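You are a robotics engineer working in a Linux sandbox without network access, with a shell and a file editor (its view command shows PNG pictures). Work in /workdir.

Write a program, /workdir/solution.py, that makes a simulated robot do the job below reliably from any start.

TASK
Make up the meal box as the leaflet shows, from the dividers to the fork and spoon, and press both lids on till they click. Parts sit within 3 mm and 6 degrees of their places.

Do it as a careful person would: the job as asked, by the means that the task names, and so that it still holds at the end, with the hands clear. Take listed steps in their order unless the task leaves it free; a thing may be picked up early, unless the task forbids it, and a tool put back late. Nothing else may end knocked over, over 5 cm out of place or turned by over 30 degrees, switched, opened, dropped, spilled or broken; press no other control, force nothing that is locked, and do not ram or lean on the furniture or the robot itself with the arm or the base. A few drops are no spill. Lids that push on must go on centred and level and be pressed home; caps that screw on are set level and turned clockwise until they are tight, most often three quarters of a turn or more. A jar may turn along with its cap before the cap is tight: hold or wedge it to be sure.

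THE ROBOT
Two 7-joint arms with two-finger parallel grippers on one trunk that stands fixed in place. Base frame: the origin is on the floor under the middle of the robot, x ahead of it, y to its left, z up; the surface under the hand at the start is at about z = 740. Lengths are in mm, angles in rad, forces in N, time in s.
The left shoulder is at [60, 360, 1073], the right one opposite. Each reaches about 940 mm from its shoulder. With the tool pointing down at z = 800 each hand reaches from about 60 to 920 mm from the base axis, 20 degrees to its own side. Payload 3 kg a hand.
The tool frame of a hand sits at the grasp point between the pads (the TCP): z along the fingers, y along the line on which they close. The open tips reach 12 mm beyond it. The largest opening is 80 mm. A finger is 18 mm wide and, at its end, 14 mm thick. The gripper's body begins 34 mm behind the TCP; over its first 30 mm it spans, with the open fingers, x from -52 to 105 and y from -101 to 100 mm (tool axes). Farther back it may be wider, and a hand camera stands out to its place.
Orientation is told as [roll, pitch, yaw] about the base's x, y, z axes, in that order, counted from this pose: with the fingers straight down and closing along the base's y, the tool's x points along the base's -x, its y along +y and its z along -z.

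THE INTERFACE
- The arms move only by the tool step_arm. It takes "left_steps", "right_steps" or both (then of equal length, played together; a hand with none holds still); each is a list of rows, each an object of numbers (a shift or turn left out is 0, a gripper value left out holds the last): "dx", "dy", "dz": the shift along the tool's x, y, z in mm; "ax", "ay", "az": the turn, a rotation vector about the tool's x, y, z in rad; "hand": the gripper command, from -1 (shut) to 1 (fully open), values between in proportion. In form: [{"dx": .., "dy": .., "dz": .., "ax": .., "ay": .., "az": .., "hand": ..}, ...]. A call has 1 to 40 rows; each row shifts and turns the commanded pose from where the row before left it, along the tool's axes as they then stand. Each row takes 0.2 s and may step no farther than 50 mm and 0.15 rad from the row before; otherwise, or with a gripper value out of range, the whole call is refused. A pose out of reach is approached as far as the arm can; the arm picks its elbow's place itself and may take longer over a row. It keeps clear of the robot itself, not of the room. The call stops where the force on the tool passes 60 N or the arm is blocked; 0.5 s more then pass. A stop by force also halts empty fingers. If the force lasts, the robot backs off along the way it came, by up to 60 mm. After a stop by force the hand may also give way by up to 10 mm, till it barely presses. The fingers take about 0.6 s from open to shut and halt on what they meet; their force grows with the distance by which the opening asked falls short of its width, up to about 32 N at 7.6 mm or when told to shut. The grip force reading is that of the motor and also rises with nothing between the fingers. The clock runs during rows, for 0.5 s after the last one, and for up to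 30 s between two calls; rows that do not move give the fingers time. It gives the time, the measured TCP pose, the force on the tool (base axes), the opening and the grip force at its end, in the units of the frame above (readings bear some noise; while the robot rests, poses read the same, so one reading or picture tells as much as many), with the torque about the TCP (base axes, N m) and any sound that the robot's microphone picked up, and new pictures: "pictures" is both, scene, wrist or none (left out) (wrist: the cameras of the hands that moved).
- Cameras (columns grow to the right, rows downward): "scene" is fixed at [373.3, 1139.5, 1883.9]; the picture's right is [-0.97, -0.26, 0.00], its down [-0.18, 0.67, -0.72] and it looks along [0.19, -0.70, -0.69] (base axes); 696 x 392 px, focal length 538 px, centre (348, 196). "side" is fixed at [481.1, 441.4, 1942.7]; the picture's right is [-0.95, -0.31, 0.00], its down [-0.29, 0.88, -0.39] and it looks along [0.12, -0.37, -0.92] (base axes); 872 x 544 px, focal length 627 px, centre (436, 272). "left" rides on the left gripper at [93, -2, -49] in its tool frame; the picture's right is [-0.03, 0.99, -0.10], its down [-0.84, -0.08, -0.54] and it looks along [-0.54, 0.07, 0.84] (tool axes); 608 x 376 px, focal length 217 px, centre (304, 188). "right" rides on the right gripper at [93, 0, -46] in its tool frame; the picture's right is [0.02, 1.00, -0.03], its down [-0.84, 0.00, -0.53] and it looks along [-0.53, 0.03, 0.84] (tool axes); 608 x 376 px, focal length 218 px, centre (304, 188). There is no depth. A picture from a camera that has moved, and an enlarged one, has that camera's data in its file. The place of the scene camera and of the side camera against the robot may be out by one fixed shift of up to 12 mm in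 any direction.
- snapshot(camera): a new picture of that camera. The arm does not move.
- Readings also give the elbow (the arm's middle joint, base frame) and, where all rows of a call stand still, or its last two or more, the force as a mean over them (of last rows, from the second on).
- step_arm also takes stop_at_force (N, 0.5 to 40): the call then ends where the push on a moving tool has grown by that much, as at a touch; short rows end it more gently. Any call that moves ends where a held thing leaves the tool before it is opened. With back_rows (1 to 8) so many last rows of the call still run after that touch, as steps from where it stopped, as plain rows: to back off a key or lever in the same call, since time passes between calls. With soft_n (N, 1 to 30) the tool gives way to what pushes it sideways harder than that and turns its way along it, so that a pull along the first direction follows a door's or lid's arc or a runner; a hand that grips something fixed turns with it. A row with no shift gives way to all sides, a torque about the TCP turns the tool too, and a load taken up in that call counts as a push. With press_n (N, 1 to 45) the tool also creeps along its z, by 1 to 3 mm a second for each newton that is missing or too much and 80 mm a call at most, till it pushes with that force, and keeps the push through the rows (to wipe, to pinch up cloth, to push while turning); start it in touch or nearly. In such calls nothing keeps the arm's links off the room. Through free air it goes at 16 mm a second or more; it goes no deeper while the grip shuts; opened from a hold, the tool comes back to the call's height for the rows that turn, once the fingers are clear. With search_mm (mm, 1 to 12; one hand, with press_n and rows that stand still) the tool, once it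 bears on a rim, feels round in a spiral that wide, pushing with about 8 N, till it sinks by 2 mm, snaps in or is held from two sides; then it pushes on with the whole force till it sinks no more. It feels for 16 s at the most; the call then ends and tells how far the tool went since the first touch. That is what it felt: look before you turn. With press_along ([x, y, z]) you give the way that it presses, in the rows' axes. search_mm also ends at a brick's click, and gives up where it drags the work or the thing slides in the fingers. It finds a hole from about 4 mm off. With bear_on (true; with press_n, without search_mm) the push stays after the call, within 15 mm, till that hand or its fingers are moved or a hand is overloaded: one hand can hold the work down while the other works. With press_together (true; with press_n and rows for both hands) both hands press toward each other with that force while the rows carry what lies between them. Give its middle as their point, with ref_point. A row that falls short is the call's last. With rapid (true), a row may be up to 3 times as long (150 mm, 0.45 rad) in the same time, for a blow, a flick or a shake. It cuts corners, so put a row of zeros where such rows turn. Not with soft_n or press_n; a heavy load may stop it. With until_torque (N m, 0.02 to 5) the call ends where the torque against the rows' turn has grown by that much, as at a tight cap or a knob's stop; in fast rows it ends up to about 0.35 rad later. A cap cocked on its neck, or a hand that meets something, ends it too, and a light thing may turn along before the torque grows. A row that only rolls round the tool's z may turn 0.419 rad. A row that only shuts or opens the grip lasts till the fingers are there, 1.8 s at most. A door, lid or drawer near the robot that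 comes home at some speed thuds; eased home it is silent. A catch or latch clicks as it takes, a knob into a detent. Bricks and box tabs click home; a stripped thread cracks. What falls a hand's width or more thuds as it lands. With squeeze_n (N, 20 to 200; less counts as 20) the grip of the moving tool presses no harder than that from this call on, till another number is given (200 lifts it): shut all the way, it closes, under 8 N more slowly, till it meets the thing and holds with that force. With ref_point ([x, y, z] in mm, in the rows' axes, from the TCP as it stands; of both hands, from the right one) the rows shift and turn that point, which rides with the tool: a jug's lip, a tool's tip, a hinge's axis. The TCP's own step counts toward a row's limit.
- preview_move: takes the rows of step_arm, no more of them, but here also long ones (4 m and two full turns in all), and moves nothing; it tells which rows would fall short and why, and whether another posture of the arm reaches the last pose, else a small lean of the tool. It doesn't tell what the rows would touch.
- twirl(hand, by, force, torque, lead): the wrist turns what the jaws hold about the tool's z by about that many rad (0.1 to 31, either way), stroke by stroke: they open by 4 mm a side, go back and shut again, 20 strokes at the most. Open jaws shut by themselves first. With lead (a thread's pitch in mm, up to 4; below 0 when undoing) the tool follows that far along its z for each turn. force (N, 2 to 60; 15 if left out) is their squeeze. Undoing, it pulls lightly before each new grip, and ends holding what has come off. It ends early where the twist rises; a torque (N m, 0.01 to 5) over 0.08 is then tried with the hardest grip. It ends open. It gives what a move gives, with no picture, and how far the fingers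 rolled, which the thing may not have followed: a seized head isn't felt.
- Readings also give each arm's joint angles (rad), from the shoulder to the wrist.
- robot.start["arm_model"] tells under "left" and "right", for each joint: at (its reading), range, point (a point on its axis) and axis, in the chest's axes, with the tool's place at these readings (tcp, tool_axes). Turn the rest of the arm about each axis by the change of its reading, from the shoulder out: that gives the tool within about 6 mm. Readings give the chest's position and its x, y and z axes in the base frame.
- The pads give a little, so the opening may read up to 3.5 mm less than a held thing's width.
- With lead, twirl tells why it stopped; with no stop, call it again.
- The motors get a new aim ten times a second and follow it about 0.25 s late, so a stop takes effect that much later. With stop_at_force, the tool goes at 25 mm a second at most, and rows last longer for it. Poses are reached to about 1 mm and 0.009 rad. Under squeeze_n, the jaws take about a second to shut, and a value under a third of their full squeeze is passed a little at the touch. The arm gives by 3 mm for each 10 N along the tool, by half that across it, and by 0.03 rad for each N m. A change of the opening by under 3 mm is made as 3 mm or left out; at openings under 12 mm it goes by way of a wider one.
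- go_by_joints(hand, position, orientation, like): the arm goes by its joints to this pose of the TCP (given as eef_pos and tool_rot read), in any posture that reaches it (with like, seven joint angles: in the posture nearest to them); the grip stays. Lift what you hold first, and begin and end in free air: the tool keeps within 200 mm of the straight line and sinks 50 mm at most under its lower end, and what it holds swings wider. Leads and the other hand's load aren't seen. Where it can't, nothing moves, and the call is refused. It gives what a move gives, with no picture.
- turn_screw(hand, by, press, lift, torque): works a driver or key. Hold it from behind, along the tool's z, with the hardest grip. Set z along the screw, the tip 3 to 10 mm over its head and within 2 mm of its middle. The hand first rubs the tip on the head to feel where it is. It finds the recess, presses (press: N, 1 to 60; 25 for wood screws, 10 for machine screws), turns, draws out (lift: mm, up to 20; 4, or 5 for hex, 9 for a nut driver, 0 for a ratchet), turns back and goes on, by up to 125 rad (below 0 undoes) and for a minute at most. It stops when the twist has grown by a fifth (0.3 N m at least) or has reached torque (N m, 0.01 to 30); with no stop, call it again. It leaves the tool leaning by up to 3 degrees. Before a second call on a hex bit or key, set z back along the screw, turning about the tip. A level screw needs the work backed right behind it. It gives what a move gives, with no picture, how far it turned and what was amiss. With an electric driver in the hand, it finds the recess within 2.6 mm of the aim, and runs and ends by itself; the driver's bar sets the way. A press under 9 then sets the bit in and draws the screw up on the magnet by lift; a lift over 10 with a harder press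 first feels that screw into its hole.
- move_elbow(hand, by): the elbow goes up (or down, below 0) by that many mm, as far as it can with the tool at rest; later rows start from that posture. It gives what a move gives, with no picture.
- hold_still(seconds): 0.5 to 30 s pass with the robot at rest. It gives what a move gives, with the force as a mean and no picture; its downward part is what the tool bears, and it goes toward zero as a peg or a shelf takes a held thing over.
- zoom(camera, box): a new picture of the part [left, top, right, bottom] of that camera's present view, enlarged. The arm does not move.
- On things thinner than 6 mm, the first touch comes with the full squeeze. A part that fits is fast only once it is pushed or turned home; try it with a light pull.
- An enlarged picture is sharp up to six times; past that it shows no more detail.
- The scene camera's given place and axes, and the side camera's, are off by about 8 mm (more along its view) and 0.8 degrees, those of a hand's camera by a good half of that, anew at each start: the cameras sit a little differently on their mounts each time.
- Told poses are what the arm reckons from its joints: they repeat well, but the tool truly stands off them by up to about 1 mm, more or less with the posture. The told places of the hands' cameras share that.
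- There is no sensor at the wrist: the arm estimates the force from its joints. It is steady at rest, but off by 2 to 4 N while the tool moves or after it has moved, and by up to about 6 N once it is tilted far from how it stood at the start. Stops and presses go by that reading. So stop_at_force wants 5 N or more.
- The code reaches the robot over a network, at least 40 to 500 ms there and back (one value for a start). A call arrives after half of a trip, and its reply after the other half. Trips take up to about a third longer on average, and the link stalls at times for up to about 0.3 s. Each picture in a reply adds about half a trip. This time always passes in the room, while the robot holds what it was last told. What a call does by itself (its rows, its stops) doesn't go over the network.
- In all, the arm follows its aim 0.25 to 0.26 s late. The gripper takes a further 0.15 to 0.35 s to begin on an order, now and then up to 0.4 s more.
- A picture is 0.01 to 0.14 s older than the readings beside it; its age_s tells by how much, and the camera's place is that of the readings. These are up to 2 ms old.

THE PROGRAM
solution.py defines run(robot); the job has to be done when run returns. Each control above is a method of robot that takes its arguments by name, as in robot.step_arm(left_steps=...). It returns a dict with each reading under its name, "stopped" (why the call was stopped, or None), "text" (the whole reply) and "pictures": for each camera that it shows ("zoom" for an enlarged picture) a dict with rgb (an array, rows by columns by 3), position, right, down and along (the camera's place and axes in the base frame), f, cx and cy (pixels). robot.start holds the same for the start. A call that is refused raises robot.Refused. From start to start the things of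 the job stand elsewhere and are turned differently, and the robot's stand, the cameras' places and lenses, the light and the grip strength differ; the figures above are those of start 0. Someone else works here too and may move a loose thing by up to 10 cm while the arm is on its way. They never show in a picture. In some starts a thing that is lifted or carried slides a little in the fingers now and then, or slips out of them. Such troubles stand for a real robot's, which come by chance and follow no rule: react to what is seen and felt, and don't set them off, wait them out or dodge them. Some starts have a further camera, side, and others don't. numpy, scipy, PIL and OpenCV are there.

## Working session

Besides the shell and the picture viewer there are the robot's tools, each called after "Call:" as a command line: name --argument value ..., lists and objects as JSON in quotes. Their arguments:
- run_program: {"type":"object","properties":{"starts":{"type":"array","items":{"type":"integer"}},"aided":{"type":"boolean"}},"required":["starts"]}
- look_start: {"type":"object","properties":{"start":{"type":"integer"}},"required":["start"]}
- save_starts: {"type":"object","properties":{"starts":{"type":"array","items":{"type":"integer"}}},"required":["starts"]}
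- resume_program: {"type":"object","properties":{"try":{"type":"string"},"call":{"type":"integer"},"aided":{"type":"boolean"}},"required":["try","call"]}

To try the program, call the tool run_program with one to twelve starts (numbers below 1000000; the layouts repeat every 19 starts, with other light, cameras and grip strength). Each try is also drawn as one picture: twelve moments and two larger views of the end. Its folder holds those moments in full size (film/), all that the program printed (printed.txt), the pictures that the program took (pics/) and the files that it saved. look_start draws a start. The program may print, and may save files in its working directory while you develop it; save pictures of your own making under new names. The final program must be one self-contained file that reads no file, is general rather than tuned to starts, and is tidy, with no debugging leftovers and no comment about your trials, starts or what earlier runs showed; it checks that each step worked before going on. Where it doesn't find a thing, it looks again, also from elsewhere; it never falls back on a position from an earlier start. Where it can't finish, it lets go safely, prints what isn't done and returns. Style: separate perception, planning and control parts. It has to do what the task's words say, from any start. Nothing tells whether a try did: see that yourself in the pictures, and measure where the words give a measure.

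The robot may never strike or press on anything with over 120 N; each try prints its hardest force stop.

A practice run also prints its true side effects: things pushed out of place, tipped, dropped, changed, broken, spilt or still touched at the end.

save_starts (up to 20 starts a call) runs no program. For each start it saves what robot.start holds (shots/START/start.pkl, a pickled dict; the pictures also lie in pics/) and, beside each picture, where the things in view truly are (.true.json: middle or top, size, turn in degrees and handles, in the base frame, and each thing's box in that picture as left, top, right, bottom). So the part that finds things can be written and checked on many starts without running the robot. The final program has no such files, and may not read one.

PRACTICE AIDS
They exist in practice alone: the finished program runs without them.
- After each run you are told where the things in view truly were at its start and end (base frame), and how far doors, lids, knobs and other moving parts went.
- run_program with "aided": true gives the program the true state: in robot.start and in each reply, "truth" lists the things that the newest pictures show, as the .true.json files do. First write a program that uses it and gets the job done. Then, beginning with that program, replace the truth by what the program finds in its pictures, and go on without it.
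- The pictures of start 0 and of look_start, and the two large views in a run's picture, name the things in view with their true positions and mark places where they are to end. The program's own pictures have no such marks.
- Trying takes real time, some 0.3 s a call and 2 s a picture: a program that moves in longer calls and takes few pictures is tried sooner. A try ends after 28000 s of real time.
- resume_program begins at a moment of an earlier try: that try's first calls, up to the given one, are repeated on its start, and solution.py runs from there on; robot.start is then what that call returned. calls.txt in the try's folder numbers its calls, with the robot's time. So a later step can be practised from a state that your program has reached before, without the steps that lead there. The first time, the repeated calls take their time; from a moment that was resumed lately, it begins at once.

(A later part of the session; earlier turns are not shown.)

```bash
cd /workdir && cat src/50_job.py
```

```text
# ======================================================================================
# The job
# ======================================================================================

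@dataclass(frozen=True)
class Step:
    """A step of the leaflet: a part and its seat in the box (nominal size; the ring is on the side of +y)."""
    kind: Kind
    place: tuple
    yaw: float = 0.0
    entry: float = 28.0         # how far above its seat the part may first touch anything
    squeeze: float = 200.0
    catch: float = 0.0          # how far above its seat a lid stands before it clicks
    margins: tuple = (2.5, 2.5)     # how far it may be seen off its seat, along and across; more where walls guide it


STEPS = (Step(LONG, (0, -17, FLOOR), margins=(12, 2.5)),
         Step(SHORT, (-29.5, 35.75, FLOOR), np.pi / 2, margins=(12, 2.5)),
         Step(SHORT, (29.5, 35.75, FLOOR), np.pi / 2, margins=(12, 2.5)),
         Step(RICE, (-63, 36, FLOOR), squeeze=20),
         Step(STEW, (63, 36, FLOOR), squeeze=20),
         Step(POT, (0, RING_Y, FLOOR), entry=8, squeeze=20),
         Step(CAP, (0, RING_Y, 32.4), entry=8, squeeze=20, catch=1.2, margins=(4, 4)),
         Step(FORK, (-0.7, -35, FLOOR), entry=22, margins=(1.7, 1.5)),
         Step(SPOON, (0, -68, FLOOR), margins=(1.7, 1.5)),
         Step(LID, (0, 0, 23.3), entry=9, catch=1.7, margins=(4, 4)))

# Where the left hand looks the table over from (x, y, height over the table, yaw, pitch); the right mirrors it.
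OUTLOOKS = ((570, 520, 290, -0.35, 0.25), (590, 170, 290, 0.0, 0.25), (760, 190, 290, 0.0, -0.2),
            (770, 450, 280, -1.2, 0.0), (790, 380, 280, -2.7, 0.0))
ROUGH_TABLE_Z = 740.0
ROUNDS = 16
THIN = 6.0
LIFT = SAG + 12
# Where, round its measured seat, a part is tried after it has failed to go in.
RETRY_OFFSETS = ((0, 0), (0, 0), (1.3, 0), (-1.3, 0), (0, 1.3), (0, -1.3),
                 (1.5, 1.5), (-1.5, -1.5), (1.5, -1.5), (-1.5, 1.5))


class Unfinished(Exception):
    """The job cannot go on."""


class Job:
    def __init__(self, robot):
        self.driver = Driver(robot)
        self.arms = self.driver.arms
        self.reaches = {name: arm.reach for name, arm in self.arms.items()}
        self.world = World(ROUGH_TABLE_Z)
        self.steps = {}
        self.touches = collections.Counter()    # how often each part has been pressed or slid since it was set down
        self.caught = set()
        self.sources = {}
        self.misses = self.mishaps = 0
        self.working = self.arms["left"]

    # ---- Getting about -----------------------------------------------------------------

    def travel(self, arm, goal, gap=None, still=0):
        route = plan_route(self.world, arm.reach, arm.aim, goal, max(arm.gap, gap or 0), arm.load)
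        self.driver.move({arm: route}, 25 if arm.load else 45, gap, still)

    def rest(self, arm):
        if not np.allclose(arm.aim, arm.rest):
            self.travel(arm, arm.rest)
            if arm.wound:
                self.driver.unwind(arm)

    def turn_of(self, hand):
        """The arm that is to work next, with the other one out of its way."""
        self.working = self.arms[hand]
        self.rest(self.driver.other(self.working))
        return self.working

    def free_arm_for(self, thing):
        """Gives the turn to the empty hand that is best placed for a thing."""
        def distance(arm):
            return norm(arm.reach.shoulder - thing.middle) - 120 * (arm is self.working and self.world.in_box(thing))

        return self.turn_of(min((arm for arm in self.arms.values() if not arm.load), key=distance).name)

    def best_arm(self, plan, purpose):
        """Gives the turn to the arm for which plan finds the cheapest pose; returns both."""
        plans = {arm: plan(arm) for arm in self.arms.values()}
        arm = min(plans, key=lambda arm: plans[arm][0] - (arm is self.working))
        if plans[arm][1] is None:
            raise Mishap(f"there is no way to {purpose}")
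        return self.turn_of(arm.name), plans[arm][1]

    # ---- Looking -----------------------------------------------------------------------

    def look_out(self, outlook, offset=(0, 0, 0)):
        x, y, height, yaw, pitch = outlook
        sides = {arm: arm.reach.side for arm in self.arms.values() if not arm.load}
        poses = {arm: shift(*offset) @ tool_pose(x, 30 + y * side, ROUGH_TABLE_Z + height, yaw * side, pitch=pitch)
                 for arm, side in sides.items()}
        self.driver.move({arm: [at_height(arm.aim, pose[2, 3]), pose] for arm, pose in poses.items()}, gap=80, still=2)
        return [self.driver.look(arm) for arm in poses]

    def look_round(self, offset=(0, 0, 0)):
        return [view for outlook in OUTLOOKS for view in self.look_out(outlook, offset)]

    def align_cameras(self):
        """Finds roughly how the cameras sit on the hands; returns the views of the fingers if they served."""
        views = []
        for gap in (80, 20):
            self.driver.play({arm: [] for arm in self.arms.values()}, gap, still=6)
            pads = grid([0], (-gap / 2, gap / 2), [3])
            views += [self.driver.look(arm, apply(arm.tool, pads), 25) for arm in self.arms.values()]
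        aligned = [align_on_fingers(arm.mount, [view for view in views if view.hand == hand])
                   for hand, arm in self.arms.items()]
        return views if all(aligned) else []

    def survey(self):
        """Calibrates the cameras and finds the box, the parts and the lie of the table."""
        world = self.world = World(ROUGH_TABLE_Z)
        self.steps, mounts = {}, [arm.mount for arm in self.arms.values()]
        views, close_views = [], []
        for outlook in OUTLOOKS:
            views += self.look_out(outlook)
            close_views = close_views or self.align_cameras()
        if not close_views:
            raise Unfinished("the hands' cameras do not show the fingers")
        feet = (ROUGH_TABLE_Z - 20, ROUGH_TABLE_Z + 20)
        if not world.find_box(views, feet):
            views += self.look_round((-40, 0, 40))
            if not world.find_box(views, feet):
                raise Unfinished("the box is nowhere to be seen")
        world.calibrate(views + close_views, mounts)
        world.find_leaflet(views)
        world.map_ground(views)
        for hand in self.arms:
            arm = self.turn_of(hand)
            for pose in plan_calibration(world, arm.reach, arm.mount):
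                self.travel(arm, pose, still=2)
                close_views.append(self.driver.look(arm, world.box.skin))
        world.calibrate(views + close_views, mounts)
        for step in STEPS:
            thing = world.identify(step.kind, views)
            if not thing:
                views += self.look_round((-40, 0, -30))
                thing = world.identify(step.kind, views, least=LIKELY)
            if not thing:
                raise Unfinished(f"the {step.kind.name} is nowhere to be seen")
            world.things.append(thing)
            self.steps[thing] = step
        world.map_ground(views)
        return True

    def search(self, thing):
        """Finds a thing that is not where it was: first near that place, then all over the table."""
        world, (x, y, _) = self.world, thing.middle
        arm = self.free_arm_for(thing)
        views = []
        for pose in plan_overlook(world, arm.reach, arm.mount, thing.middle):
            self.travel(arm, pose, gap=80, still=2)
            views.append(self.driver.look(arm))
        found = world.refind(thing, views, ((x - 180, x + 180), (y - 180, y + 180)))
        if not found:
            self.rest(arm)
            found = world.refind(thing, self.look_round(), least=LIKELY)
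        thing.lost = False
        if not found:
            raise Mishap(f"the {thing.kind.name} is nowhere to be seen")

    def measure(self, thing):
        """Takes the exact pose of a thing from close by, and that of the box if it lies in there."""
        world, arm = self.world, self.free_arm_for(thing)
        views = {subject: [] for subject in ([world.box, thing] if world.in_box(thing) else [thing])}
        yaw = arm.reach.split(arm.aim)[3] + self.mishaps % 3 * 0.6
        poses = plan_viewpoints(world, arm.reach, arm.mount, thing, yaw)
        for pose in sorted(poses, key=lambda pose: norm(difference(arm.aim, pose)[:3])):
            self.travel(arm, pose, gap=80, still=2)
            for subject in views:
                views[subject].append(self.driver.look(arm, subject.skin))
        for subject in views:
            if not world.measure(subject, views[subject], self.seat(subject) if subject in self.steps else None):
                subject.lost = True
                raise Mishap(f"the {subject.kind.name} is not where it was")
        if thing.kind in CUTLERY or thing.kind in DIVIDERS and tilt(thing.pose) > 0.7:
            world.map_blocks(thing, views[thing])

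    def check_unmoved(self, arm, target):
        """Makes sure that the target and the things round it lie where they were seen."""
        moved = self.world.missing(self.driver.look(arm), target)
        for thing in moved:
            thing.lost = True
        if moved:
            raise Mishap(f"the {moved[0].kind.name} is not where it was")

    def sight_load(self, arm, base):
        """Measures how the load lies in the fingers, with the idle hand's help; returns the pose of its base."""
        world, thing, watcher = self.world, arm.load, self.driver.other(arm)
        skin = apply(arm.tool, thing.skin)
        if np.allclose(watcher.aim, watcher.rest):
            pose = plan_watch(world, watcher.reach, watcher.mount, arm.reach, arm.tool, skin.mean(0))
            if pose is not None:
                self.travel(watcher, pose, gap=80, still=2)
        views = [self.driver.look(watcher, np.vstack([skin, world.box.skin])), self.driver.look(watcher, skin),
                 self.driver.look(arm), self.driver.look(arm, skin[norm(thing.skin, axis=1) < 70])]
        if not world.track_box(views):
            world.box.lost = True
            raise Mishap("the box is not where it was")
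        if not world.measure_load(thing, views):
            self.give_up_load(arm)
        return world.match_up(thing, base, views)

    # ---- Taking and putting ------------------------------------------------------------

    def seat(self, thing):
        """A part's pose in the box once it is in its place."""
        step = self.steps[thing]
        return shift(*np.multiply(step.place, self.world.scale)) @ turn(Z * step.yaw)

    def take(self, thing, goal):
        """Grips a thing so that it can be set down at goal, and lifts it; returns the arm that holds it."""
        pick = plan_transfer(self.world, self.reaches, thing, goal)
        if not pick or thing.kind in CUTLERY and pick.cost > AWKWARD:
            self.draw_out(thing, pick.cost - 10 if pick else HOPELESS)
        if not pick:
            self.rest(self.working)
            self.world.map_ground(self.look_round())
            raise Mishap(f"the {thing.kind.name} cannot be taken where it lies")
        arm = self.turn_of(pick.hand)
        self.travel(arm, backed_off(pick.pose, 45), pick.opening)
        self.driver.settle(arm, backed_off(pick.pose, 30))
        self.check_unmoved(arm, thing)
        try:
            self.close_on(arm, thing, pick.grip, pick.pose)
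        except Mishap:
            self.world.snags += list(fingertips(arm.tool, arm.gap))
            raise
        arm.hold(thing, pick.grip, pick.pose)
        self.sources[thing] = pick
        self.driver.move({arm: [raised(arm.aim, LIFT)]}, 7)
        return arm

    def draw_out(self, thing, cost):
        """Slides a flat thing to where it can be picked up at less than this cost, if there is such a place."""
        spots = bearing_spots(thing)
        change = plan_drag(self.world, self.reaches, thing, cost) if spots else None
        if change is not None:
            self.slide(thing, change, spots, ROUND_ABOUT)
            raise Mishap(f"the {thing.kind.name} had to be slid clear first")

    def close_on(self, arm, thing, grip, pose):
        """Moves in to a pose and closes the fingers on a thing."""
        if self.driver.feel(arm, pose) > 3:
            raise Mishap(f"the fingers met something on the way to the {thing.kind.name}")
        opening = arm.gap
        widest = grip.gap + 0.9 if grip.gap else grip.width + 3 + 30 * grip.roll
        for _ in range(4 if grip.gap else 1):
            if grip.gap:
                self.driver.narrow(arm, grip.gap)
            else:
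                self.driver.set_gap(arm, 0, self.steps.get(thing, Step).squeeze)
            if max(1.0, grip.width - 9) < arm.gap < widest:
                return
            self.driver.set_gap(arm, opening)
        raise Mishap(f"the fingers did not close on the {thing.kind.name}")

    def let_go(self, arm):
        """Opens the fingers and backs off; a thin thing that clings to a pad is freed by gripping it once more."""
        thing, width = arm.unload(), arm.gap
        self.driver.set_gap(arm, release_gap(width))
        for _ in range(4 if width < THIN else 0):
            if not self.world.clings(thing, self.driver.look(arm, thing.skin)):
                break
            self.driver.set_gap(arm, 0, 20)
            self.driver.set_gap(arm, release_gap(width))
        self.driver.move({arm: [backed_off(arm.aim, 35)]}, 12)

    def put_back(self, arm):
        """Sets the load down where this arm took it from, or else on a free spot."""
        pick = self.sources[self.turn_of(arm.name).load]
        self.travel(arm, raised(pick.pose if pick else plan_lay_by(self.world, arm.reach, arm.load), LIFT), still=2)
        self.set_down(arm)

    def give_up_load(self, arm, reason="could not be made out in the fingers"):
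        """Puts back a load that may not lie in the fingers as it is thought to, and has it searched for."""
        thing, self.misses = arm.load, 0
        self.put_back(arm)
        thing.lost = True
        raise Mishap(f"the {thing.kind.name} {reason}")

    def hand_over(self, giver, goal):
        """Passes the load to the other hand, which takes it so that it can be set down at goal."""
        world, thing, taker = self.world, giver.load, self.driver.other(giver)
        for _ in range(3):
            held = thing.pose
            _, grip, pose = plan_hand_over(world, giver.reach, taker.reach, thing, inv(held), giver.held_gap, goal)
            if not grip:
                raise Mishap(f"there is no way to pass the {thing.kind.name} to the other hand")
            self.travel(giver, pose)
            self.travel(taker, backed_off(pose @ held @ grip.tool, 80), grip.width + 16, still=3)
            skin = apply(giver.tool, thing.skin)
            if not world.measure_load(thing, [self.driver.look(arm, skin) for arm in (giver, taker)]):
                self.give_up_load(giver)
            if hands_apart(thing.pose @ grip.tool, giver.held_gap + 12, taker.gap) > 3:
                break
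            self.rest(taker)
        else:
            raise Mishap(f"the {thing.kind.name} keeps sliding in the fingers")
        pose = giver.tool @ thing.pose @ grip.tool
        try:
            self.driver.settle(taker, backed_off(pose, 25))
            self.close_on(taker, thing, grip, pose)
            taker.hold(thing, grip, pose)
            giver.load = self.sources[thing] = None
        finally:
            empty = giver if taker.load else taker
            self.driver.set_gap(empty, empty.gap + 12)
            self.driver.move({empty: [backed_off(empty.aim, 80)]}, 15)
        self.rest(self.turn_of(taker.name))

    def put(self, arm):
        """Sets the load down in its seat."""
        world, thing = self.world, arm.load
        base = next(t for t in self.steps if t.kind is POT) if thing.kind is CAP else world.box
        goal = world.box.pose @ self.seat(thing)
        if base is not world.box:
            goal = shift(*(apply(base.frame(), Z * POT_Z) - goal[:3, 3]) * (1, 1, 0)) @ goal
        _, goal = placing(world, arm.reach, thing, inv(thing.pose), arm.held_gap, goal)
        on_base = inv(base.pose) @ goal
        highest = max(t.skin[:, 2].max() for t in world.things if t is world.box or world.in_box(t))
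        hover = highest + LIFT - 3 - goal[2, 3]
        self.travel(arm, raised(goal, hover) @ inv(thing.pose), still=2)
        for _ in range(4):
            held = thing.pose
            goal = self.sight_load(arm, base) @ on_base @ shift(*RETRY_OFFSETS[self.misses])
            seated = with_finger_room(world, thing, arm.gap, goal) @ inv(thing.pose)
            self.driver.move({arm: [raised(seated, hover)]}, 15, still=2)
            if slip(held, thing.pose) > 8:
                continue
            if self.insert(arm, seated):
                self.let_go(arm)
                return
            self.driver.move({arm: [at_height(arm.aim, seated[2, 3] + hover)]}, 8, still=2)
            self.misses += 1
            if self.misses == len(RETRY_OFFSETS):
                self.give_up_load(arm, "has to be taken anew")
        raise Mishap(f"the {thing.kind.name} does not go into its seat")

    def insert(self, arm, seated):
        """Lowers the load into its seat; returns whether it got there."""
        thing, step = arm.load, self.steps[arm.load]
        entry = step.entry * self.world.scale + 2
        if self.lower(arm, seated, (entry + 6, entry)) > entry + 2:
            return False
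        return self.lower(arm, seated, (3, -1) if entry > 15 else [-1]) < step.catch + 2.8 or self.clicked(thing)

    def clicked(self, thing):
        """Whether a lid has been heard to click since it was last taken."""
        if self.steps[thing].catch and self.driver.clicks:
            self.caught.add(thing)
        self.driver.clicks = 0
        return thing in self.caught

    def bring(self, thing):
        """Brings a part to its seat, by way of the other hand if the one that has it cannot set it down there."""
        goal = self.world.box.pose @ self.seat(thing)
        if not thing.holder:
            self.take(thing, goal)
            self.touches[thing] = self.driver.clicks = self.misses = 0
            self.caught.discard(thing)
        for _ in range(3):
            arm = self.turn_of(thing.holder)
            if placing(self.world, arm.reach, thing, inv(thing.pose), arm.held_gap, goal)[0] < HOPELESS:
                self.put(arm)
                return
            self.hand_over(arm, goal)
        raise Mishap(f"neither hand can set the {thing.kind.name} down")

    def lower(self, arm, pose, heights):
        """Lowers the tool to a pose by way of these heights over it, till it bears; returns the height reached."""
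        for height in heights:
            if self.driver.feel(arm, raised(pose, height), 1.8) > 1.5:
                break
        return arm.tool[2, 3] - pose[2, 3]

    def poise(self, thing, spots, yaws, change=np.eye(4)):
        """Brings shut fingers over one of these spots of a thing; returns the arm and its pose at the touch."""
        arm, pose = self.best_arm(lambda arm: plan_poke(self.world, arm.reach, thing, spots, yaws, arm.aim, change),
                                  f"touch the {thing.kind.name}")
        self.travel(arm, raised(pose, 40), gap=0)
        self.driver.settle(arm, raised(pose, 30))
        self.check_unmoved(arm, thing)
        self.touches[thing] += 1
        return arm, pose

    def press_on(self, thing, forces):
        """Presses a part down in its middle, harder each time, till it clicks."""
        arm, pose = self.poise(thing, [Z * thing.kind.body.high[2]], ROUND_ABOUT)
        for force in forces:
            self.driver.settle(arm, raised(pose, 10))
            self.driver.feel(arm, raised(pose, -6), 1.5)
            self.driver.press(arm, force)
            if self.clicked(thing):
                break

    def slide(self, thing, change, spots, yaws, depth=3.0):
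        """Makes a level change to a flat thing's pose, with the fingertips bearing lightly on it."""
        arm, pose = self.poise(thing, spots, yaws, change)
        if self.lower(arm, pose, (8, -4)) > 7:
            raise Mishap(f"the fingers met something over the {thing.kind.name}")
        self.driver.wipe(arm, change, depth)
        thing.pose = change @ thing.pose

    def slide_home(self, thing):
        """Slides cutlery into its seat: more lightly if the box comes along, more firmly if the fingertips slip."""
        box, depth = self.world.box, 2.0
        while self.near_seat(thing) and not self.in_place(thing):
            change = at_height(box.pose @ self.seat(thing), thing.pose[2, 3]) @ inv(levelled(thing.pose))
            way, places = apply(change, thing.middle) - thing.middle, np.array([box.middle, thing.middle])
            across = bearing(thing.pose[:3, 1])
            self.slide(thing, change, bearing_spots(thing)[:1], (across, across + np.pi), depth)
            self.measure(thing)
            if norm(way) > 1.5:
                box_share, own_share = ([box.middle, thing.middle] - places) @ way / (way @ way)
                depth = np.clip(depth * (0.4 if box_share > 0.4 else 1.6 if own_share < 0.4 else 1), 0.5, 5)

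    # ---- The steps ---------------------------------------------------------------------

    def misfit(self, thing):
        """How far a part is off its seat: shift and turn in the seat's axes."""
        pose = inv(self.world.box.pose @ self.seat(thing)) @ thing.pose
        turned = min((rotvec(pose @ like) for like in likenesses(thing.kind)), key=norm)
        middle = apply(inv(thing.pose), thing.middle)
        return apply(pose, middle) - middle, turned if thing.kind.folds else swing(Z, pose[:3, 2])

    def station_box(self):
        """Brings the empty box to where the arms can fill it, unless it stands there; returns True once it does."""
        world, box = self.world, self.world.box
        if box.holder:
            self.set_down(self.arms[box.holder])
        self.measure(box)
        goal = plan_station(world, self.reaches, {thing: self.seat(thing) for thing in self.steps})
        if not np.allclose(goal, box.pose):
            arm = self.take(box, goal)
            self.travel(arm, raised(goal, LIFT) @ inv(box.pose), still=3)
            self.set_down(arm)
            self.measure(box)
        return True

    def set_down(self, arm):
        """Lowers the load onto whatever is under it, and lets go."""
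        thing = arm.load
        self.driver.feel(arm, raised(arm.tool, self.world.table - 0.5 - apply(arm.tool, thing.skin)[:, 2].min()))
        self.let_go(arm)
        if thing is self.world.box:
            thing.pose = at_height(levelled(thing.pose), self.world.table)

    def off_centre(self, thing):
        """How far a part is seen to lie beside its seat, as a share of its margins."""
        return norm(self.misfit(thing)[0][:2] / self.steps[thing].margins)

    def in_place(self, thing):
        """Whether a part is seen well within its margins, or just within them after several corrections."""
        (_, _, z), turned = self.misfit(thing)
        lenience = np.interp(self.touches[thing], (2, 6), (1, 1.7))
        trust = (0.4, 1, 1) if thing.kind in CUTLERY else 1        # the roll of a narrow thing hardly shows
        return self.off_centre(thing) < lenience and z < 2.2 and norm(turned * trust) < 0.085

    def near_seat(self, thing):
        """Whether a part is cutlery that lies flat near its seat, and is still worth sliding."""
        (x, y, z), turned = self.misfit(thing)
        return (thing.kind in CUTLERY and abs(x) < 20 and abs(y) < 18 and z < 4 and norm(turned) < 0.4
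                and self.touches[thing] < 12)

    def work_on(self, thing):
        """Looks how a part lies and does the next thing that is due; returns True once it sits as it should."""
        if thing.holder:
            self.bring(thing)
        self.measure(thing)
        catch, touches = self.steps[thing].catch, self.touches[thing]
        z, centred, clicked = self.misfit(thing)[0][2], self.off_centre(thing) < 1, self.clicked(thing)
        fast = touches > 0 if clicked else touches > 1 and z < catch / 2
        if self.in_place(thing) and (fast or not catch) or clicked and touches > 1:
            return True
        if clicked or catch and centred and z < catch + 3 and touches < 2:
            self.press_on(thing, (25, 45, 55))
        elif thing.kind in (LONG, SHORT, POT) and centred and z < 5 and not touches:
            self.press_on(thing, [15])
        elif self.near_seat(thing):
            self.slide_home(thing)
            return self.in_place(thing)
        else:
            self.bring(thing)
        return False

    def check_cutlery(self):
        """Puts fork and spoon right, as work on the one may shift the other; returns True if both sat well."""
        touches = self.touches.copy()
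        return all([self.work_on(thing) for thing in self.steps if thing.kind in CUTLERY]) and touches == self.touches

    def get_clear(self):
        """Brings both hands into free air; what has slipped out of them is taken to have fallen straight down."""
        for thing in self.world.things:
            if thing.lost:
                thing.pose = at_height(thing.pose, min(thing.pose[2, 3], self.world.table + 35))
        for arm in self.arms.values():
            lowest = apply(arm.tool, arm.load.skin if arm.load else hand_skin(0))[:, 2].min()
            if arm.stuck and arm.wound:
                self.driver.play({arm: arm.reach.line(arm.aim, at_height(arm.aim, arm.rest[2, 3]), 15)}, still=2)
                self.driver.unwind(arm)
            elif lowest < self.world.table + 60:
                self.driver.move({arm: [raised(arm.aim, self.world.table + 65 - lowest)]}, 10)

    def persist(self, action, *args):
        """Repeats an action till it reports success, mending mishaps in between."""
        shaken = False
        for _ in range(ROUNDS):
            try:
                if shaken:
                    self.get_clear()
                for thing in self.world.things:
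                    if thing.lost:
                        self.search(thing)
                shaken = False
                if action(*args):
                    return
            except Mishap as mishap:
                print(f"Trying again: {mishap}.")
                self.mishaps += 1
                shaken = True
        raise Unfinished("repeated attempts did not succeed")

    def make_up(self):
        self.persist(self.survey)
        self.persist(self.station_box)
        for thing in self.steps:
            if thing.kind is LID:
                self.persist(self.check_cutlery)
            self.persist(self.work_on, thing)
            self.world.seated.append(thing)

    def wind_up(self):
        """Puts back whatever is still held and takes both hands clear."""
        self.get_clear()
        for arm in self.arms.values():
            if arm.load:
                self.put_back(arm)
        self.rest(self.turn_of(self.working.name))


def run(robot):
    job = Job(robot)
    try:
        job.make_up()
    except Unfinished as reason:
        print(f"Not done: {', '.join(step.kind.name for step in STEPS[len(job.world.seated):])}; {reason}.")
    for _ in range(3):
        try:
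            job.wind_up()
            return
        except Mishap as mishap:
            print(f"While taking the hands clear, {mishap}.")
```

```bash
cd /workdir && grep -n "^def \|^class " src/30_planning.py && sed -n '/^def sight_share/,/^def plan_poke/p' src/30_planning.py
```

```text
8:class Reach:
42:def tool_pose(x, y, z, yaw=0.0, roll=0.0, pitch=0.0):
47:def hand_skin(gap):
51:def fingertips(tool, gap):
55:def clearance(world, points, apart_from=(), limit=10.0, ground_weight=1.0):
69:class Grip:
81:def from_above(poses):
85:def pinches(scale, spots, yaws, pitches, rolls=(0.0,), flip=0.0):
101:def rib_grips(scale):
110:def cradles(scale, yaws):
117:def both_ways(*values):
122:def grips(kind, scale):
165:def release_gap(width):
170:def backed_off(pose, distance):
174:def likenesses(kind):
180:def strain(slack):
185:def crowding(room):
189:def work_slack(reach, poses):
195:class Pick:
203:def snagging(world, pose, opening):
209:def picks(world, reaches, thing, spread=8.0):
246:def placing(world, reach, thing, hold, width, goal):
258:def hands_apart(change, gap, opening):
265:def plan_meeting(world, giver, taker, change):
276:def plan_hand_over(world, giver, taker, thing, hold, width, goal):
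294:def plan_transfer(world, reaches, thing, goal):
318:def plan_drag(world, reaches, thing, limit):
345:def free_space(world, things):
353:def plan_lay_by(world, reach, load):
363:def plan_station(world, reaches, seats):
405:def plan_route(world, reach, start, goal, gap, load=None):
431:def sight_share(world, eye, thing):
443:def plan_viewpoints(world, reach, mount, thing, yaw):
474:def plan_watch(world, reach, mount, worker, tool, target):
493:def aimed_pose(mount, target, distance, heading, steepness):
500:def plan_round(world, reach, mount, target, sights, lowest):
513:def plan_calibration(world, reach, mount):
517:def plan_overlook(world, reach, mount, point):
522:def with_finger_room(world, thing, width, goal):
539:def bearing_spots(thing):
551:def plan_poke(world, reach, thing, spots, yaws, now, change=np.eye(4)):
def sight_share(world, eye, thing):
    """The share of a lying thing's upper half that nothing hides from the eye."""
    points = thing.skin[thing.skin[:, 2] >= thing.middle[2]][::7]
    hidden = np.zeros(len(points), bool)
    for other in world.things:
        near = norm(other.middle - thing.middle) < other.radius + thing.radius + 50
        if near and other is not thing and not other.holder:
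            to_other = inv(other.frame())
            hidden |= (other.kind.opaque or other.kind.body).hides(apply(to_other, eye), apply(to_other, points), -1.0)
    return 1 - hidden.mean()


def plan_viewpoints(world, reach, mount, thing, yaw):
    """Two tool poses, near this yaw, from which the camera sees a thing (and the box it is in) from two sides."""
    subject = world.box if world.in_box(thing) else thing
    height = max(165.0, 1.7 * subject.radius)
    options = []
    for change, ahead, aside, lean in itertools.product(both_ways(0.7, 1.4, 2.1, 2.8), (0.4, 0.7),
                                                        both_ways(0.3, 0.6, 0.9), (0, 0.3)):
        heading = turn(Z * (yaw + change))
        eye = subject.middle + height * apply(heading, (-ahead, aside, 1))
        outward = (eye - reach.shoulder) * (1, 1, 0)
        pose = turn(lean * np.cross(outward, Z) / norm(outward)) @ heading @ TOOL_DOWN
        pose = shift(*(eye - (pose @ mount.pose)[:3, 3])) @ pose
        x, y, z = apply(inv(pose @ mount.pose), subject.middle)
        if reach.slack(pose) > 0 and abs(x) < 0.8 * z and -0.5 * z < y < 0.15 * z:
            if clearance(world, apply(pose, hand_skin(80)[::9]), limit=25) > 20:
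                cost = 0.5 * abs(reach.split(pose)[3] - yaw) + ahead + 0.3 * abs(aside) + 2 * lean
                cost += 5 * (1 - sight_share(world, eye, thing))
                sight = apply(inv(thing.pose), eye)
                options.append((cost, pose, np.arctan2(sight[1], sight[2]), eye))

    def merit(pair):
        (cost_a, _, side_a, eye_a), (cost_b, _, side_b, eye_b) = pair
        spread = norm(eye_a - eye_b) / height
        if thing.kind in (*DIVIDERS, *CUTLERY, LID):
            spread = abs(wrap(side_a - side_b))
        return 6 * min(spread, 1.0) - cost_a - cost_b

    options = sorted(options, key=lambda option: option[0])[:70]
    return [option[1] for option in max(itertools.combinations(options, 2), key=merit, default=())]


def plan_watch(world, reach, mount, worker, tool, target):
    """A pose from which the idle hand's camera sees, from the side, what the working hand holds; or None."""
    arm_line = np.linspace(tool[:3, 3] - WRIST * tool[:3, 2], worker.shoulder, 12)[:, :2]
    busy = apply(tool, hand_skin(80)[::25])
    best, best_cost = None, np.inf
    for heading, (distance, toll) in itertools.product(ROUND_ABOUT, ((340, 0), (400, 0.2), (470, 1.5), (540, 2.5))):
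        sight = apply(turn(Z * heading), X)
        pose = aimed_pose(mount, target, distance, heading, 0.6)
        own = apply(pose, hand_skin(80)[::25])
        own_line = np.linspace(pose[:3, 3] - WRIST * pose[:3, 2], reach.shoulder, 12)[:, :2]
        apart = min(cdist(own[:, :2], busy[:, :2]).min() - 60,
                    cdist(np.vstack([own[:, :2], own_line]), arm_line).min() - 190)
        cost = toll + 3 * abs(abs(sight @ tool[:3, 0]) - 0.65)
        if cost < best_cost and apart > 0 and reach.slack(pose) > 5 and norm(own_line[0] - own_line[-1]) > 280:
            if clearance(world, own, limit=30) > 25:
                best, best_cost = pose, cost
    return best


def aimed_pose(mount, target, distance, heading, steepness):
    """The tool pose that has the camera look at a target from this distance and direction."""
    sight = apply(turn(Z * heading) @ turn(Y * steepness), X)
    pose = tool_pose(0, 0, 0, heading, pitch=steepness - 1.1)
    return shift(*(target - distance * sight - (pose @ mount.pose)[:3, 3])) @ pose


def plan_round(world, reach, mount, target, sights, lowest):
    """Tool poses that look at a target from several distances and headings, each as steeply as the arm can."""
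    poses = []
    for distance, heading in sights:
        for share, steepness in itertools.product((1, 0.7, 0.4, 0.1), (1.25, 1.1, 0.95, 0.8)):
            pose = aimed_pose(mount, target, distance, bearing(target - reach.shoulder) + share * heading, steepness)
            if (reach.slack(pose) > 0 and pose[2, 3] > world.table + lowest
                    and clearance(world, apply(pose, hand_skin(80)), limit=30) > 25):
                poses.append(pose)
                break
    return poses


def plan_calibration(world, reach, mount):
    return plan_round(world, reach, mount, world.box.middle, ((250, -reach.side), (320, 0), (250, reach.side)), 120)


def plan_overlook(world, reach, mount, point):
    target = np.r_[point[:2], world.table + 20]
    return plan_round(world, reach, mount, target, ((260, -1.8 * reach.side), (260, 0), (260, 1.4 * reach.side)), 120)


def with_finger_room(world, thing, width, goal):
    """Where to let go of a held part: beside and over its goal, just enough for the fingers to open freely."""
    shut, opened = (apply(inv(thing.pose), hand_skin(round(gap))) for gap in (width, release_gap(width) + 2))
    if thing.kind is POT:
        return raised(goal, max(0, thing.scale * (RING_Z - FLOOR) + 1.5 - opened[:, 2].min()))
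    if thing.kind not in CUTLERY:
        return goal

    def cost(offset):
        _, y, z = offset
        rooms = [clearance(world, apply(goal @ shift(*offset), skin), limit=limit)
                 for skin, limit in ((shut, 2.0), (opened, 0.8))]
        return abs(y) / 4 + z / 2 - 10 * sum(rooms)

    return goal @ shift(*min(grid([0], both_ways(*np.arange(0.5, 9.1, 0.5)), np.arange(2.5, 9)), key=cost))


def bearing_spots(thing):
    """The points of a thing (nominal size) by which fingertips can slide it without tipping it, best first."""
    (_, on_side, upright), half_length = thing.pose[2, :3], thing.kind.body.high[0]
    if thing.kind in CUTLERY:
        return [(10 - half_length, 0, 4.5), (48, 0, 3)] if upright > 0 else [(6, 0, 7), (48, 0, 0.5), (-25, 0, 4.5)]
    if thing.kind in DIVIDERS and abs(on_side) > 0.7:
        return [(x, 1.4 * np.sign(on_side), DIVIDER_Z / 2) for x in both_ways(half_length - 15)]
    if thing.kind is LID:
        return sorted(border(70, 62, COVER_Z, 3), key=lambda point: apply(thing.frame(), point)[0])[:2]
    return []


def plan_poke(world, reach, thing, spots, yaws, now, change=np.eye(4)):
```

```bash
cd /workdir && sed -n '/def measure_load/,/def clings/p' src/20_perception.py && sed -n '/^def unhidden/,/^def match/p;/^def leeway/,/^class World/p' src/20_perception.py | head -190
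```

```text
    def measure_load(self, thing, views):
        """Fits a held thing, which may have slid in the fingers; returns whether the views bear it out."""
        before = thing.pose
        slides = sorted(grid((0, 8, -8), (0, 0.15, -0.15, 0.35, -0.35), (0, 6, 12, 18)), key=np.count_nonzero)
        guesses = [shift(x, 0, z) @ turn(Y * pitch) @ before for x, pitch, z in slides]
        (tally, pose), (rival, slid) = [(refine_from(thing, poses, views, self.things, 0.85, reaches), thing.pose)
                                        for poses, reaches in (([before], FINE), (guesses, COARSE))]
        tally, thing.pose = (rival, slid) if beats(rival, tally, 0) else (tally, pose)
        if thing.kind.folds:
            tally = refine_lengthwise(thing, views, self.things)
        if quality(tally) < 0.3:
            thing.pose = before
            return False
        return True

    def match_up(self, thing, base, views):
        """Fits a held thing together with what it is to go on; returns the latter's pose as the holder reckons it."""
        group = [self.box] + [part for part in self.seated if part.kind in (LONG, RICE, STEW) or part is base]
        box, *parts = trials = [replace(member) for member in group]
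        others = [other for other in self.things if other not in group] + trials
        leeways = {thing: leeway(thing), box: (3, 3, 0.7, 1e-6, 1e-6, 0.05), **dict.fromkeys(parts, PLAY)}
        fit(leeways, views, others, (4,) + FINE, carriers=dict.fromkeys(parts, box))
        return trials[group.index(base)].pose

    def clings(self, thing, view):
def unhidden(view, points, tone, others):
    """Which outline points (camera frame) are neither hidden by another thing nor camouflaged."""
    clear = np.ones(len(points), bool)
    rays = points / norm(points, axis=1, keepdims=True)
    camera = view.camera
    for other in others:
        to_other = inv(other.frame(view.tools)) @ camera
        body = other.kind.opaque or other.kind.body
        middle = apply(inv(to_other), (body.low + body.high) / 2)
        near = clear & (middle @ middle - (rays @ middle) ** 2 < (other.radius + 2) ** 2)
        if near.any():
            ends = points[near] + rays[near] * (300 if other.kind in CAMOUFLAGE.get(tone, ()) else -3)
            clear[near] = ~body.hides(to_other[:3, 3], apply(to_other, ends), 0.8)
    return clear


def find_edges(view, pixels, normals, tone, reach):
    """How far along each normal the tone falls off, and by how much."""
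    steps = np.arange(-reach - 3, reach + 4.0)
    profile = 0.0
    for aside in (-1.5, 0, 1.5):
        at = pixels[:, None] + steps[:, None] * normals[:, None] + aside * (normals[:, ::-1] * (-1, 1))[:, None]
        profile = profile + cv2.remap(view.rgb, at.astype(np.float32), None, cv2.INTER_LINEAR,
                                      borderMode=cv2.BORDER_REPLICATE) / 3
    offset, measure = TONES[tone]
    level = measure(*np.moveaxis(np.log(profile + offset), -1, 0))
    drop = (level[:, 1:-5] + level[:, 2:-4] - level[:, 4:-2] - level[:, 5:-1]) / 2
    if tone == "any":
        drop = np.minimum(np.abs(drop), 0.2 + 0.1 * np.abs(drop))
    rows = np.arange(len(pixels))
    best = np.argmax(drop * np.exp(-0.5 * (steps[3:-3] / reach) ** 2), axis=1)
    window = profile[rows[:, None], best[:, None] + np.arange(7)]
    slope = np.maximum((np.diff(window, axis=1) * (window[:, 5] - window[:, 1])[:, None]).sum(2), 0) ** 2 + 1e-9
    return steps[3:-3][best] + slope @ (np.arange(6) - 2.5) / slope.sum(1), drop[rows, best]


@dataclass
class Match:
    """A thing's visible outline in one view, against the edges found near it."""
    points: np.ndarray
    normals: np.ndarray
    offsets: np.ndarray
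    weights: np.ndarray
    hits: np.ndarray


def match(view, thing, others, reach, drift=np.zeros(3)):
def leeway(thing):
    """How far the thing's pose may be off: shifts and turns."""
    if thing.holder:
        return (5, 0.3, 5, 0.02, 0.15, 0.002) if thing.kind is LID else (5, 0.1, 5, 0.02, 0.15, 0.02)
    if thing.kind is BOX:
        return 10, 10, 1e-3, 1e-6, 1e-6, 0.2
    on_edge = thing.kind in (LONG, SHORT, LID) and tilt(thing.pose) < 0.7
    return 10, 10, 10, 0.015 if on_edge else 0.2, 0.2, 0.2


def refine(thing, views, others, reaches=COARSE):
    return fit({thing: leeway(thing)}, views, others, reaches)[thing]


def refine_from(thing, poses, views, others, enough=0.75, reaches=COARSE):
    """Fits the thing from several first guesses, the likelier ones first; keeps the best fit and returns its tally."""
    best, best_pose = None, None
    for pose in poses:
        thing.pose = pose
        tally = refine(thing, views, others, reaches)
        if best is None or beats(tally, best):
            best, best_pose = tally, thing.pose
        if quality(best) > enough:
            break
    thing.pose = best_pose
    return best


def refine_lengthwise(thing, views, others):
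    """Fits an oblong thing anew from the place along its length that suits the views best; returns the tally."""
    others = [other for other in others if other is not thing]

    def tally_at(x):
        found = [match(view, replace(thing, pose=thing.pose @ shift(x)), others, 1.0) for view in views]
        return [(each.hits.sum(), len(each.hits)) for each in found]

    length = int(min(70, thing.kind.body.high[0]))
    tallies = {x: tally_at(x) for x in range(-length, length + 1)}
    best = max((x for x in tallies if beats(tallies[x], tallies[0], 0)), key=lambda x: quality(tallies[x]), default=0)
    return refine_from(thing, [thing.pose, thing.pose @ shift(best)], views, others, enough=1, reaches=FINE[1:])


def pad_contrasts(view, shifts):
    """For each shift of the camera, how much the outline of its own hand's pads runs from dark to light."""
    light = np.log(cv2.GaussianBlur(view.rgb.mean(2, dtype=np.float32), (0, 0), view.focal / 200) + 30)
    pads = [apply(inv(view.camera) @ finger.frame(view.tools), PAD) for finger in view.fingers]
    points, normals = silhouette(view, pads, False, view.focal / 40)
    pixels = view.pixels((points - shifts[:, None]).reshape(-1, 3)).reshape(len(shifts), -1, 2)
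    inside, outside = (cv2.remap(light, np.float32(pixels + side * normals * view.focal / 70), None, cv2.INTER_LINEAR,
                                 borderMode=cv2.BORDER_REPLICATE) for side in (-1, 1))
    return np.clip(outside - inside, -0.2, 0.2).mean(1)


def align_on_fingers(mount, views):
    """Finds roughly where a camera sits, from its views of its own hand's pads; returns whether these bear it out."""
    mount.error, trials = np.zeros(6), []
    shifts = grid(np.arange(-15, 16, 1.5), np.arange(-15, 16, 1.5), np.arange(-27, 28, 1.5))
    contrasts = sum(pad_contrasts(view, shifts) for view in views)
    for _ in range(4):
        guess = shifts[contrasts.argmax()]
        contrasts[norm(shifts - guess, axis=1) < 4] = -np.inf
        mount.error = np.r_[guess, 0, 0, 0]
        fit({}, views, [], (2, 2, 1.5, 1, 1), [mount])
        hits = np.concatenate([match(view, finger, [], 0.7).hits for view in views for finger in view.fingers])
        trials.append((quality((hits.sum(), len(hits))), mount.error))
    merit, mount.error = max(trials, key=lambda trial: trial[0])
    return merit > 0.55


def tilted_guesses(thing):
    """The thing's pose, and the same as if it lay on a board's edge."""
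    angle = min(0.25, 12 / thing.radius)
    axes = [sign * thing.pose[:3, k] for k in (1, 0) if leeway(thing)[3 + k] > 0.1 for sign in (1, -1)]
    return [thing.pose] + [about(thing.middle, turn(axis * angle)) @ thing.pose for axis in axes]


def beyond_edge(brightness):
    """The cells of a map that lie beyond the table's near edge: the straight line where it gets bright."""
    rows, columns = np.indices(brightness.shape)
    rise = np.clip(np.roll(brightness, -2, axis=0) - np.roll(brightness, 2, axis=0), -0.15, 0.15)
    rise[:2] = rise[-2:] = 0
    best, top = -np.inf, None
    for slope in np.arange(-0.6, 0.6, 0.005):
        line = np.round(rows + slope * columns).astype(int) + columns.max()
        votes = np.bincount(line.ravel(), rise.ravel())
        if votes.max() > best:
            best, top = votes.max(), np.uint8(line > votes.argmax())
    return top


def find_oblongs(pictures, half_sizes):
    """The corners of like-turned oblongs with sharp sides in level pictures, each given as brightness and mask."""
    seen = np.array([cv2.erode(np.uint8(mask), np.ones((5, 5))) for _, mask in pictures])
    slopes = seen * [(cv2.Sobel(light, -1, 1, 0) + 1j * cv2.Sobel(light, -1, 0, 1)) / 8 for light, _ in pictures]
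    heading = np.angle((ramp(abs(slopes), 0.03, 0.06) * np.exp(4j * np.angle(slopes))).sum()) / 4
    slopes, (height, width) = slopes * np.exp(-1j * heading), seen.shape[1:]
    squaring = cv2.getRotationMatrix2D((width / 2, height / 2), np.degrees(heading), 1)
    sides = []
    for across, along in ((slopes.real, slopes.imag), (slopes.imag, slopes.real)):
        edges = sum(cv2.dilate(layer, np.ones((2, 2))) for layer in ramp(abs(across) - abs(along), 0.02, 0.045))
        sides.append(cv2.warpAffine((edges + 0.0035) / (seen.sum(0) + 0.01), squaring, (width, height)).clip(0.05, 1))
    best, spans = np.zeros((height, width)), np.zeros((height, width, 2))
    for x, y in itertools.product(half_sizes, repeat=2):
        upright, level = cv2.blur(sides[0], (1, 2 * y + 1)), cv2.blur(sides[1], (2 * x + 1, 1))
        score = (np.roll(upright, x, 1) * np.roll(upright, -x, 1)
                 * np.roll(level, y, 0) * np.roll(level, -y, 0)) ** 0.25
        spans[score > best] = x, y
        best = np.maximum(best, score)
    while best.max() > 0.56:
        row, column = divmod(int(best.argmax()), width)
        corners = (column, row) + spans[row, column] * [(1, 1), (1, -1), (-1, -1), (-1, 1)]
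        yield cv2.transform(corners[None], cv2.invertAffineTransform(squaring))[0, :, ::-1]
        cv2.circle(best, (column, row), int(1.5 * max(half_sizes)), 0, -1)


def find_ridges(pictures):
    """The cells that lie on sharp lines in all those level pictures that show them; pictures as for find_oblongs."""
    seen = np.array([cv2.erode(np.uint8(mask), np.ones((5, 5))) for _, mask in pictures])
    slopes = seen * [np.hypot(cv2.Sobel(light, -1, 1, 0), cv2.Sobel(light, -1, 0, 1)) / 8 for light, _ in pictures]
    sharp = np.array([cv2.dilate(np.uint8(slope > 0.05), np.ones((3, 3))) for slope in slopes])
    _, labels, sizes, _ = cv2.connectedComponentsWithStats((sharp | 1 - seen).min(0) & seen.max(0))
    return np.argwhere((labels > 0) & (sizes[labels, cv2.CC_STAT_AREA] > 60))


class World:
```

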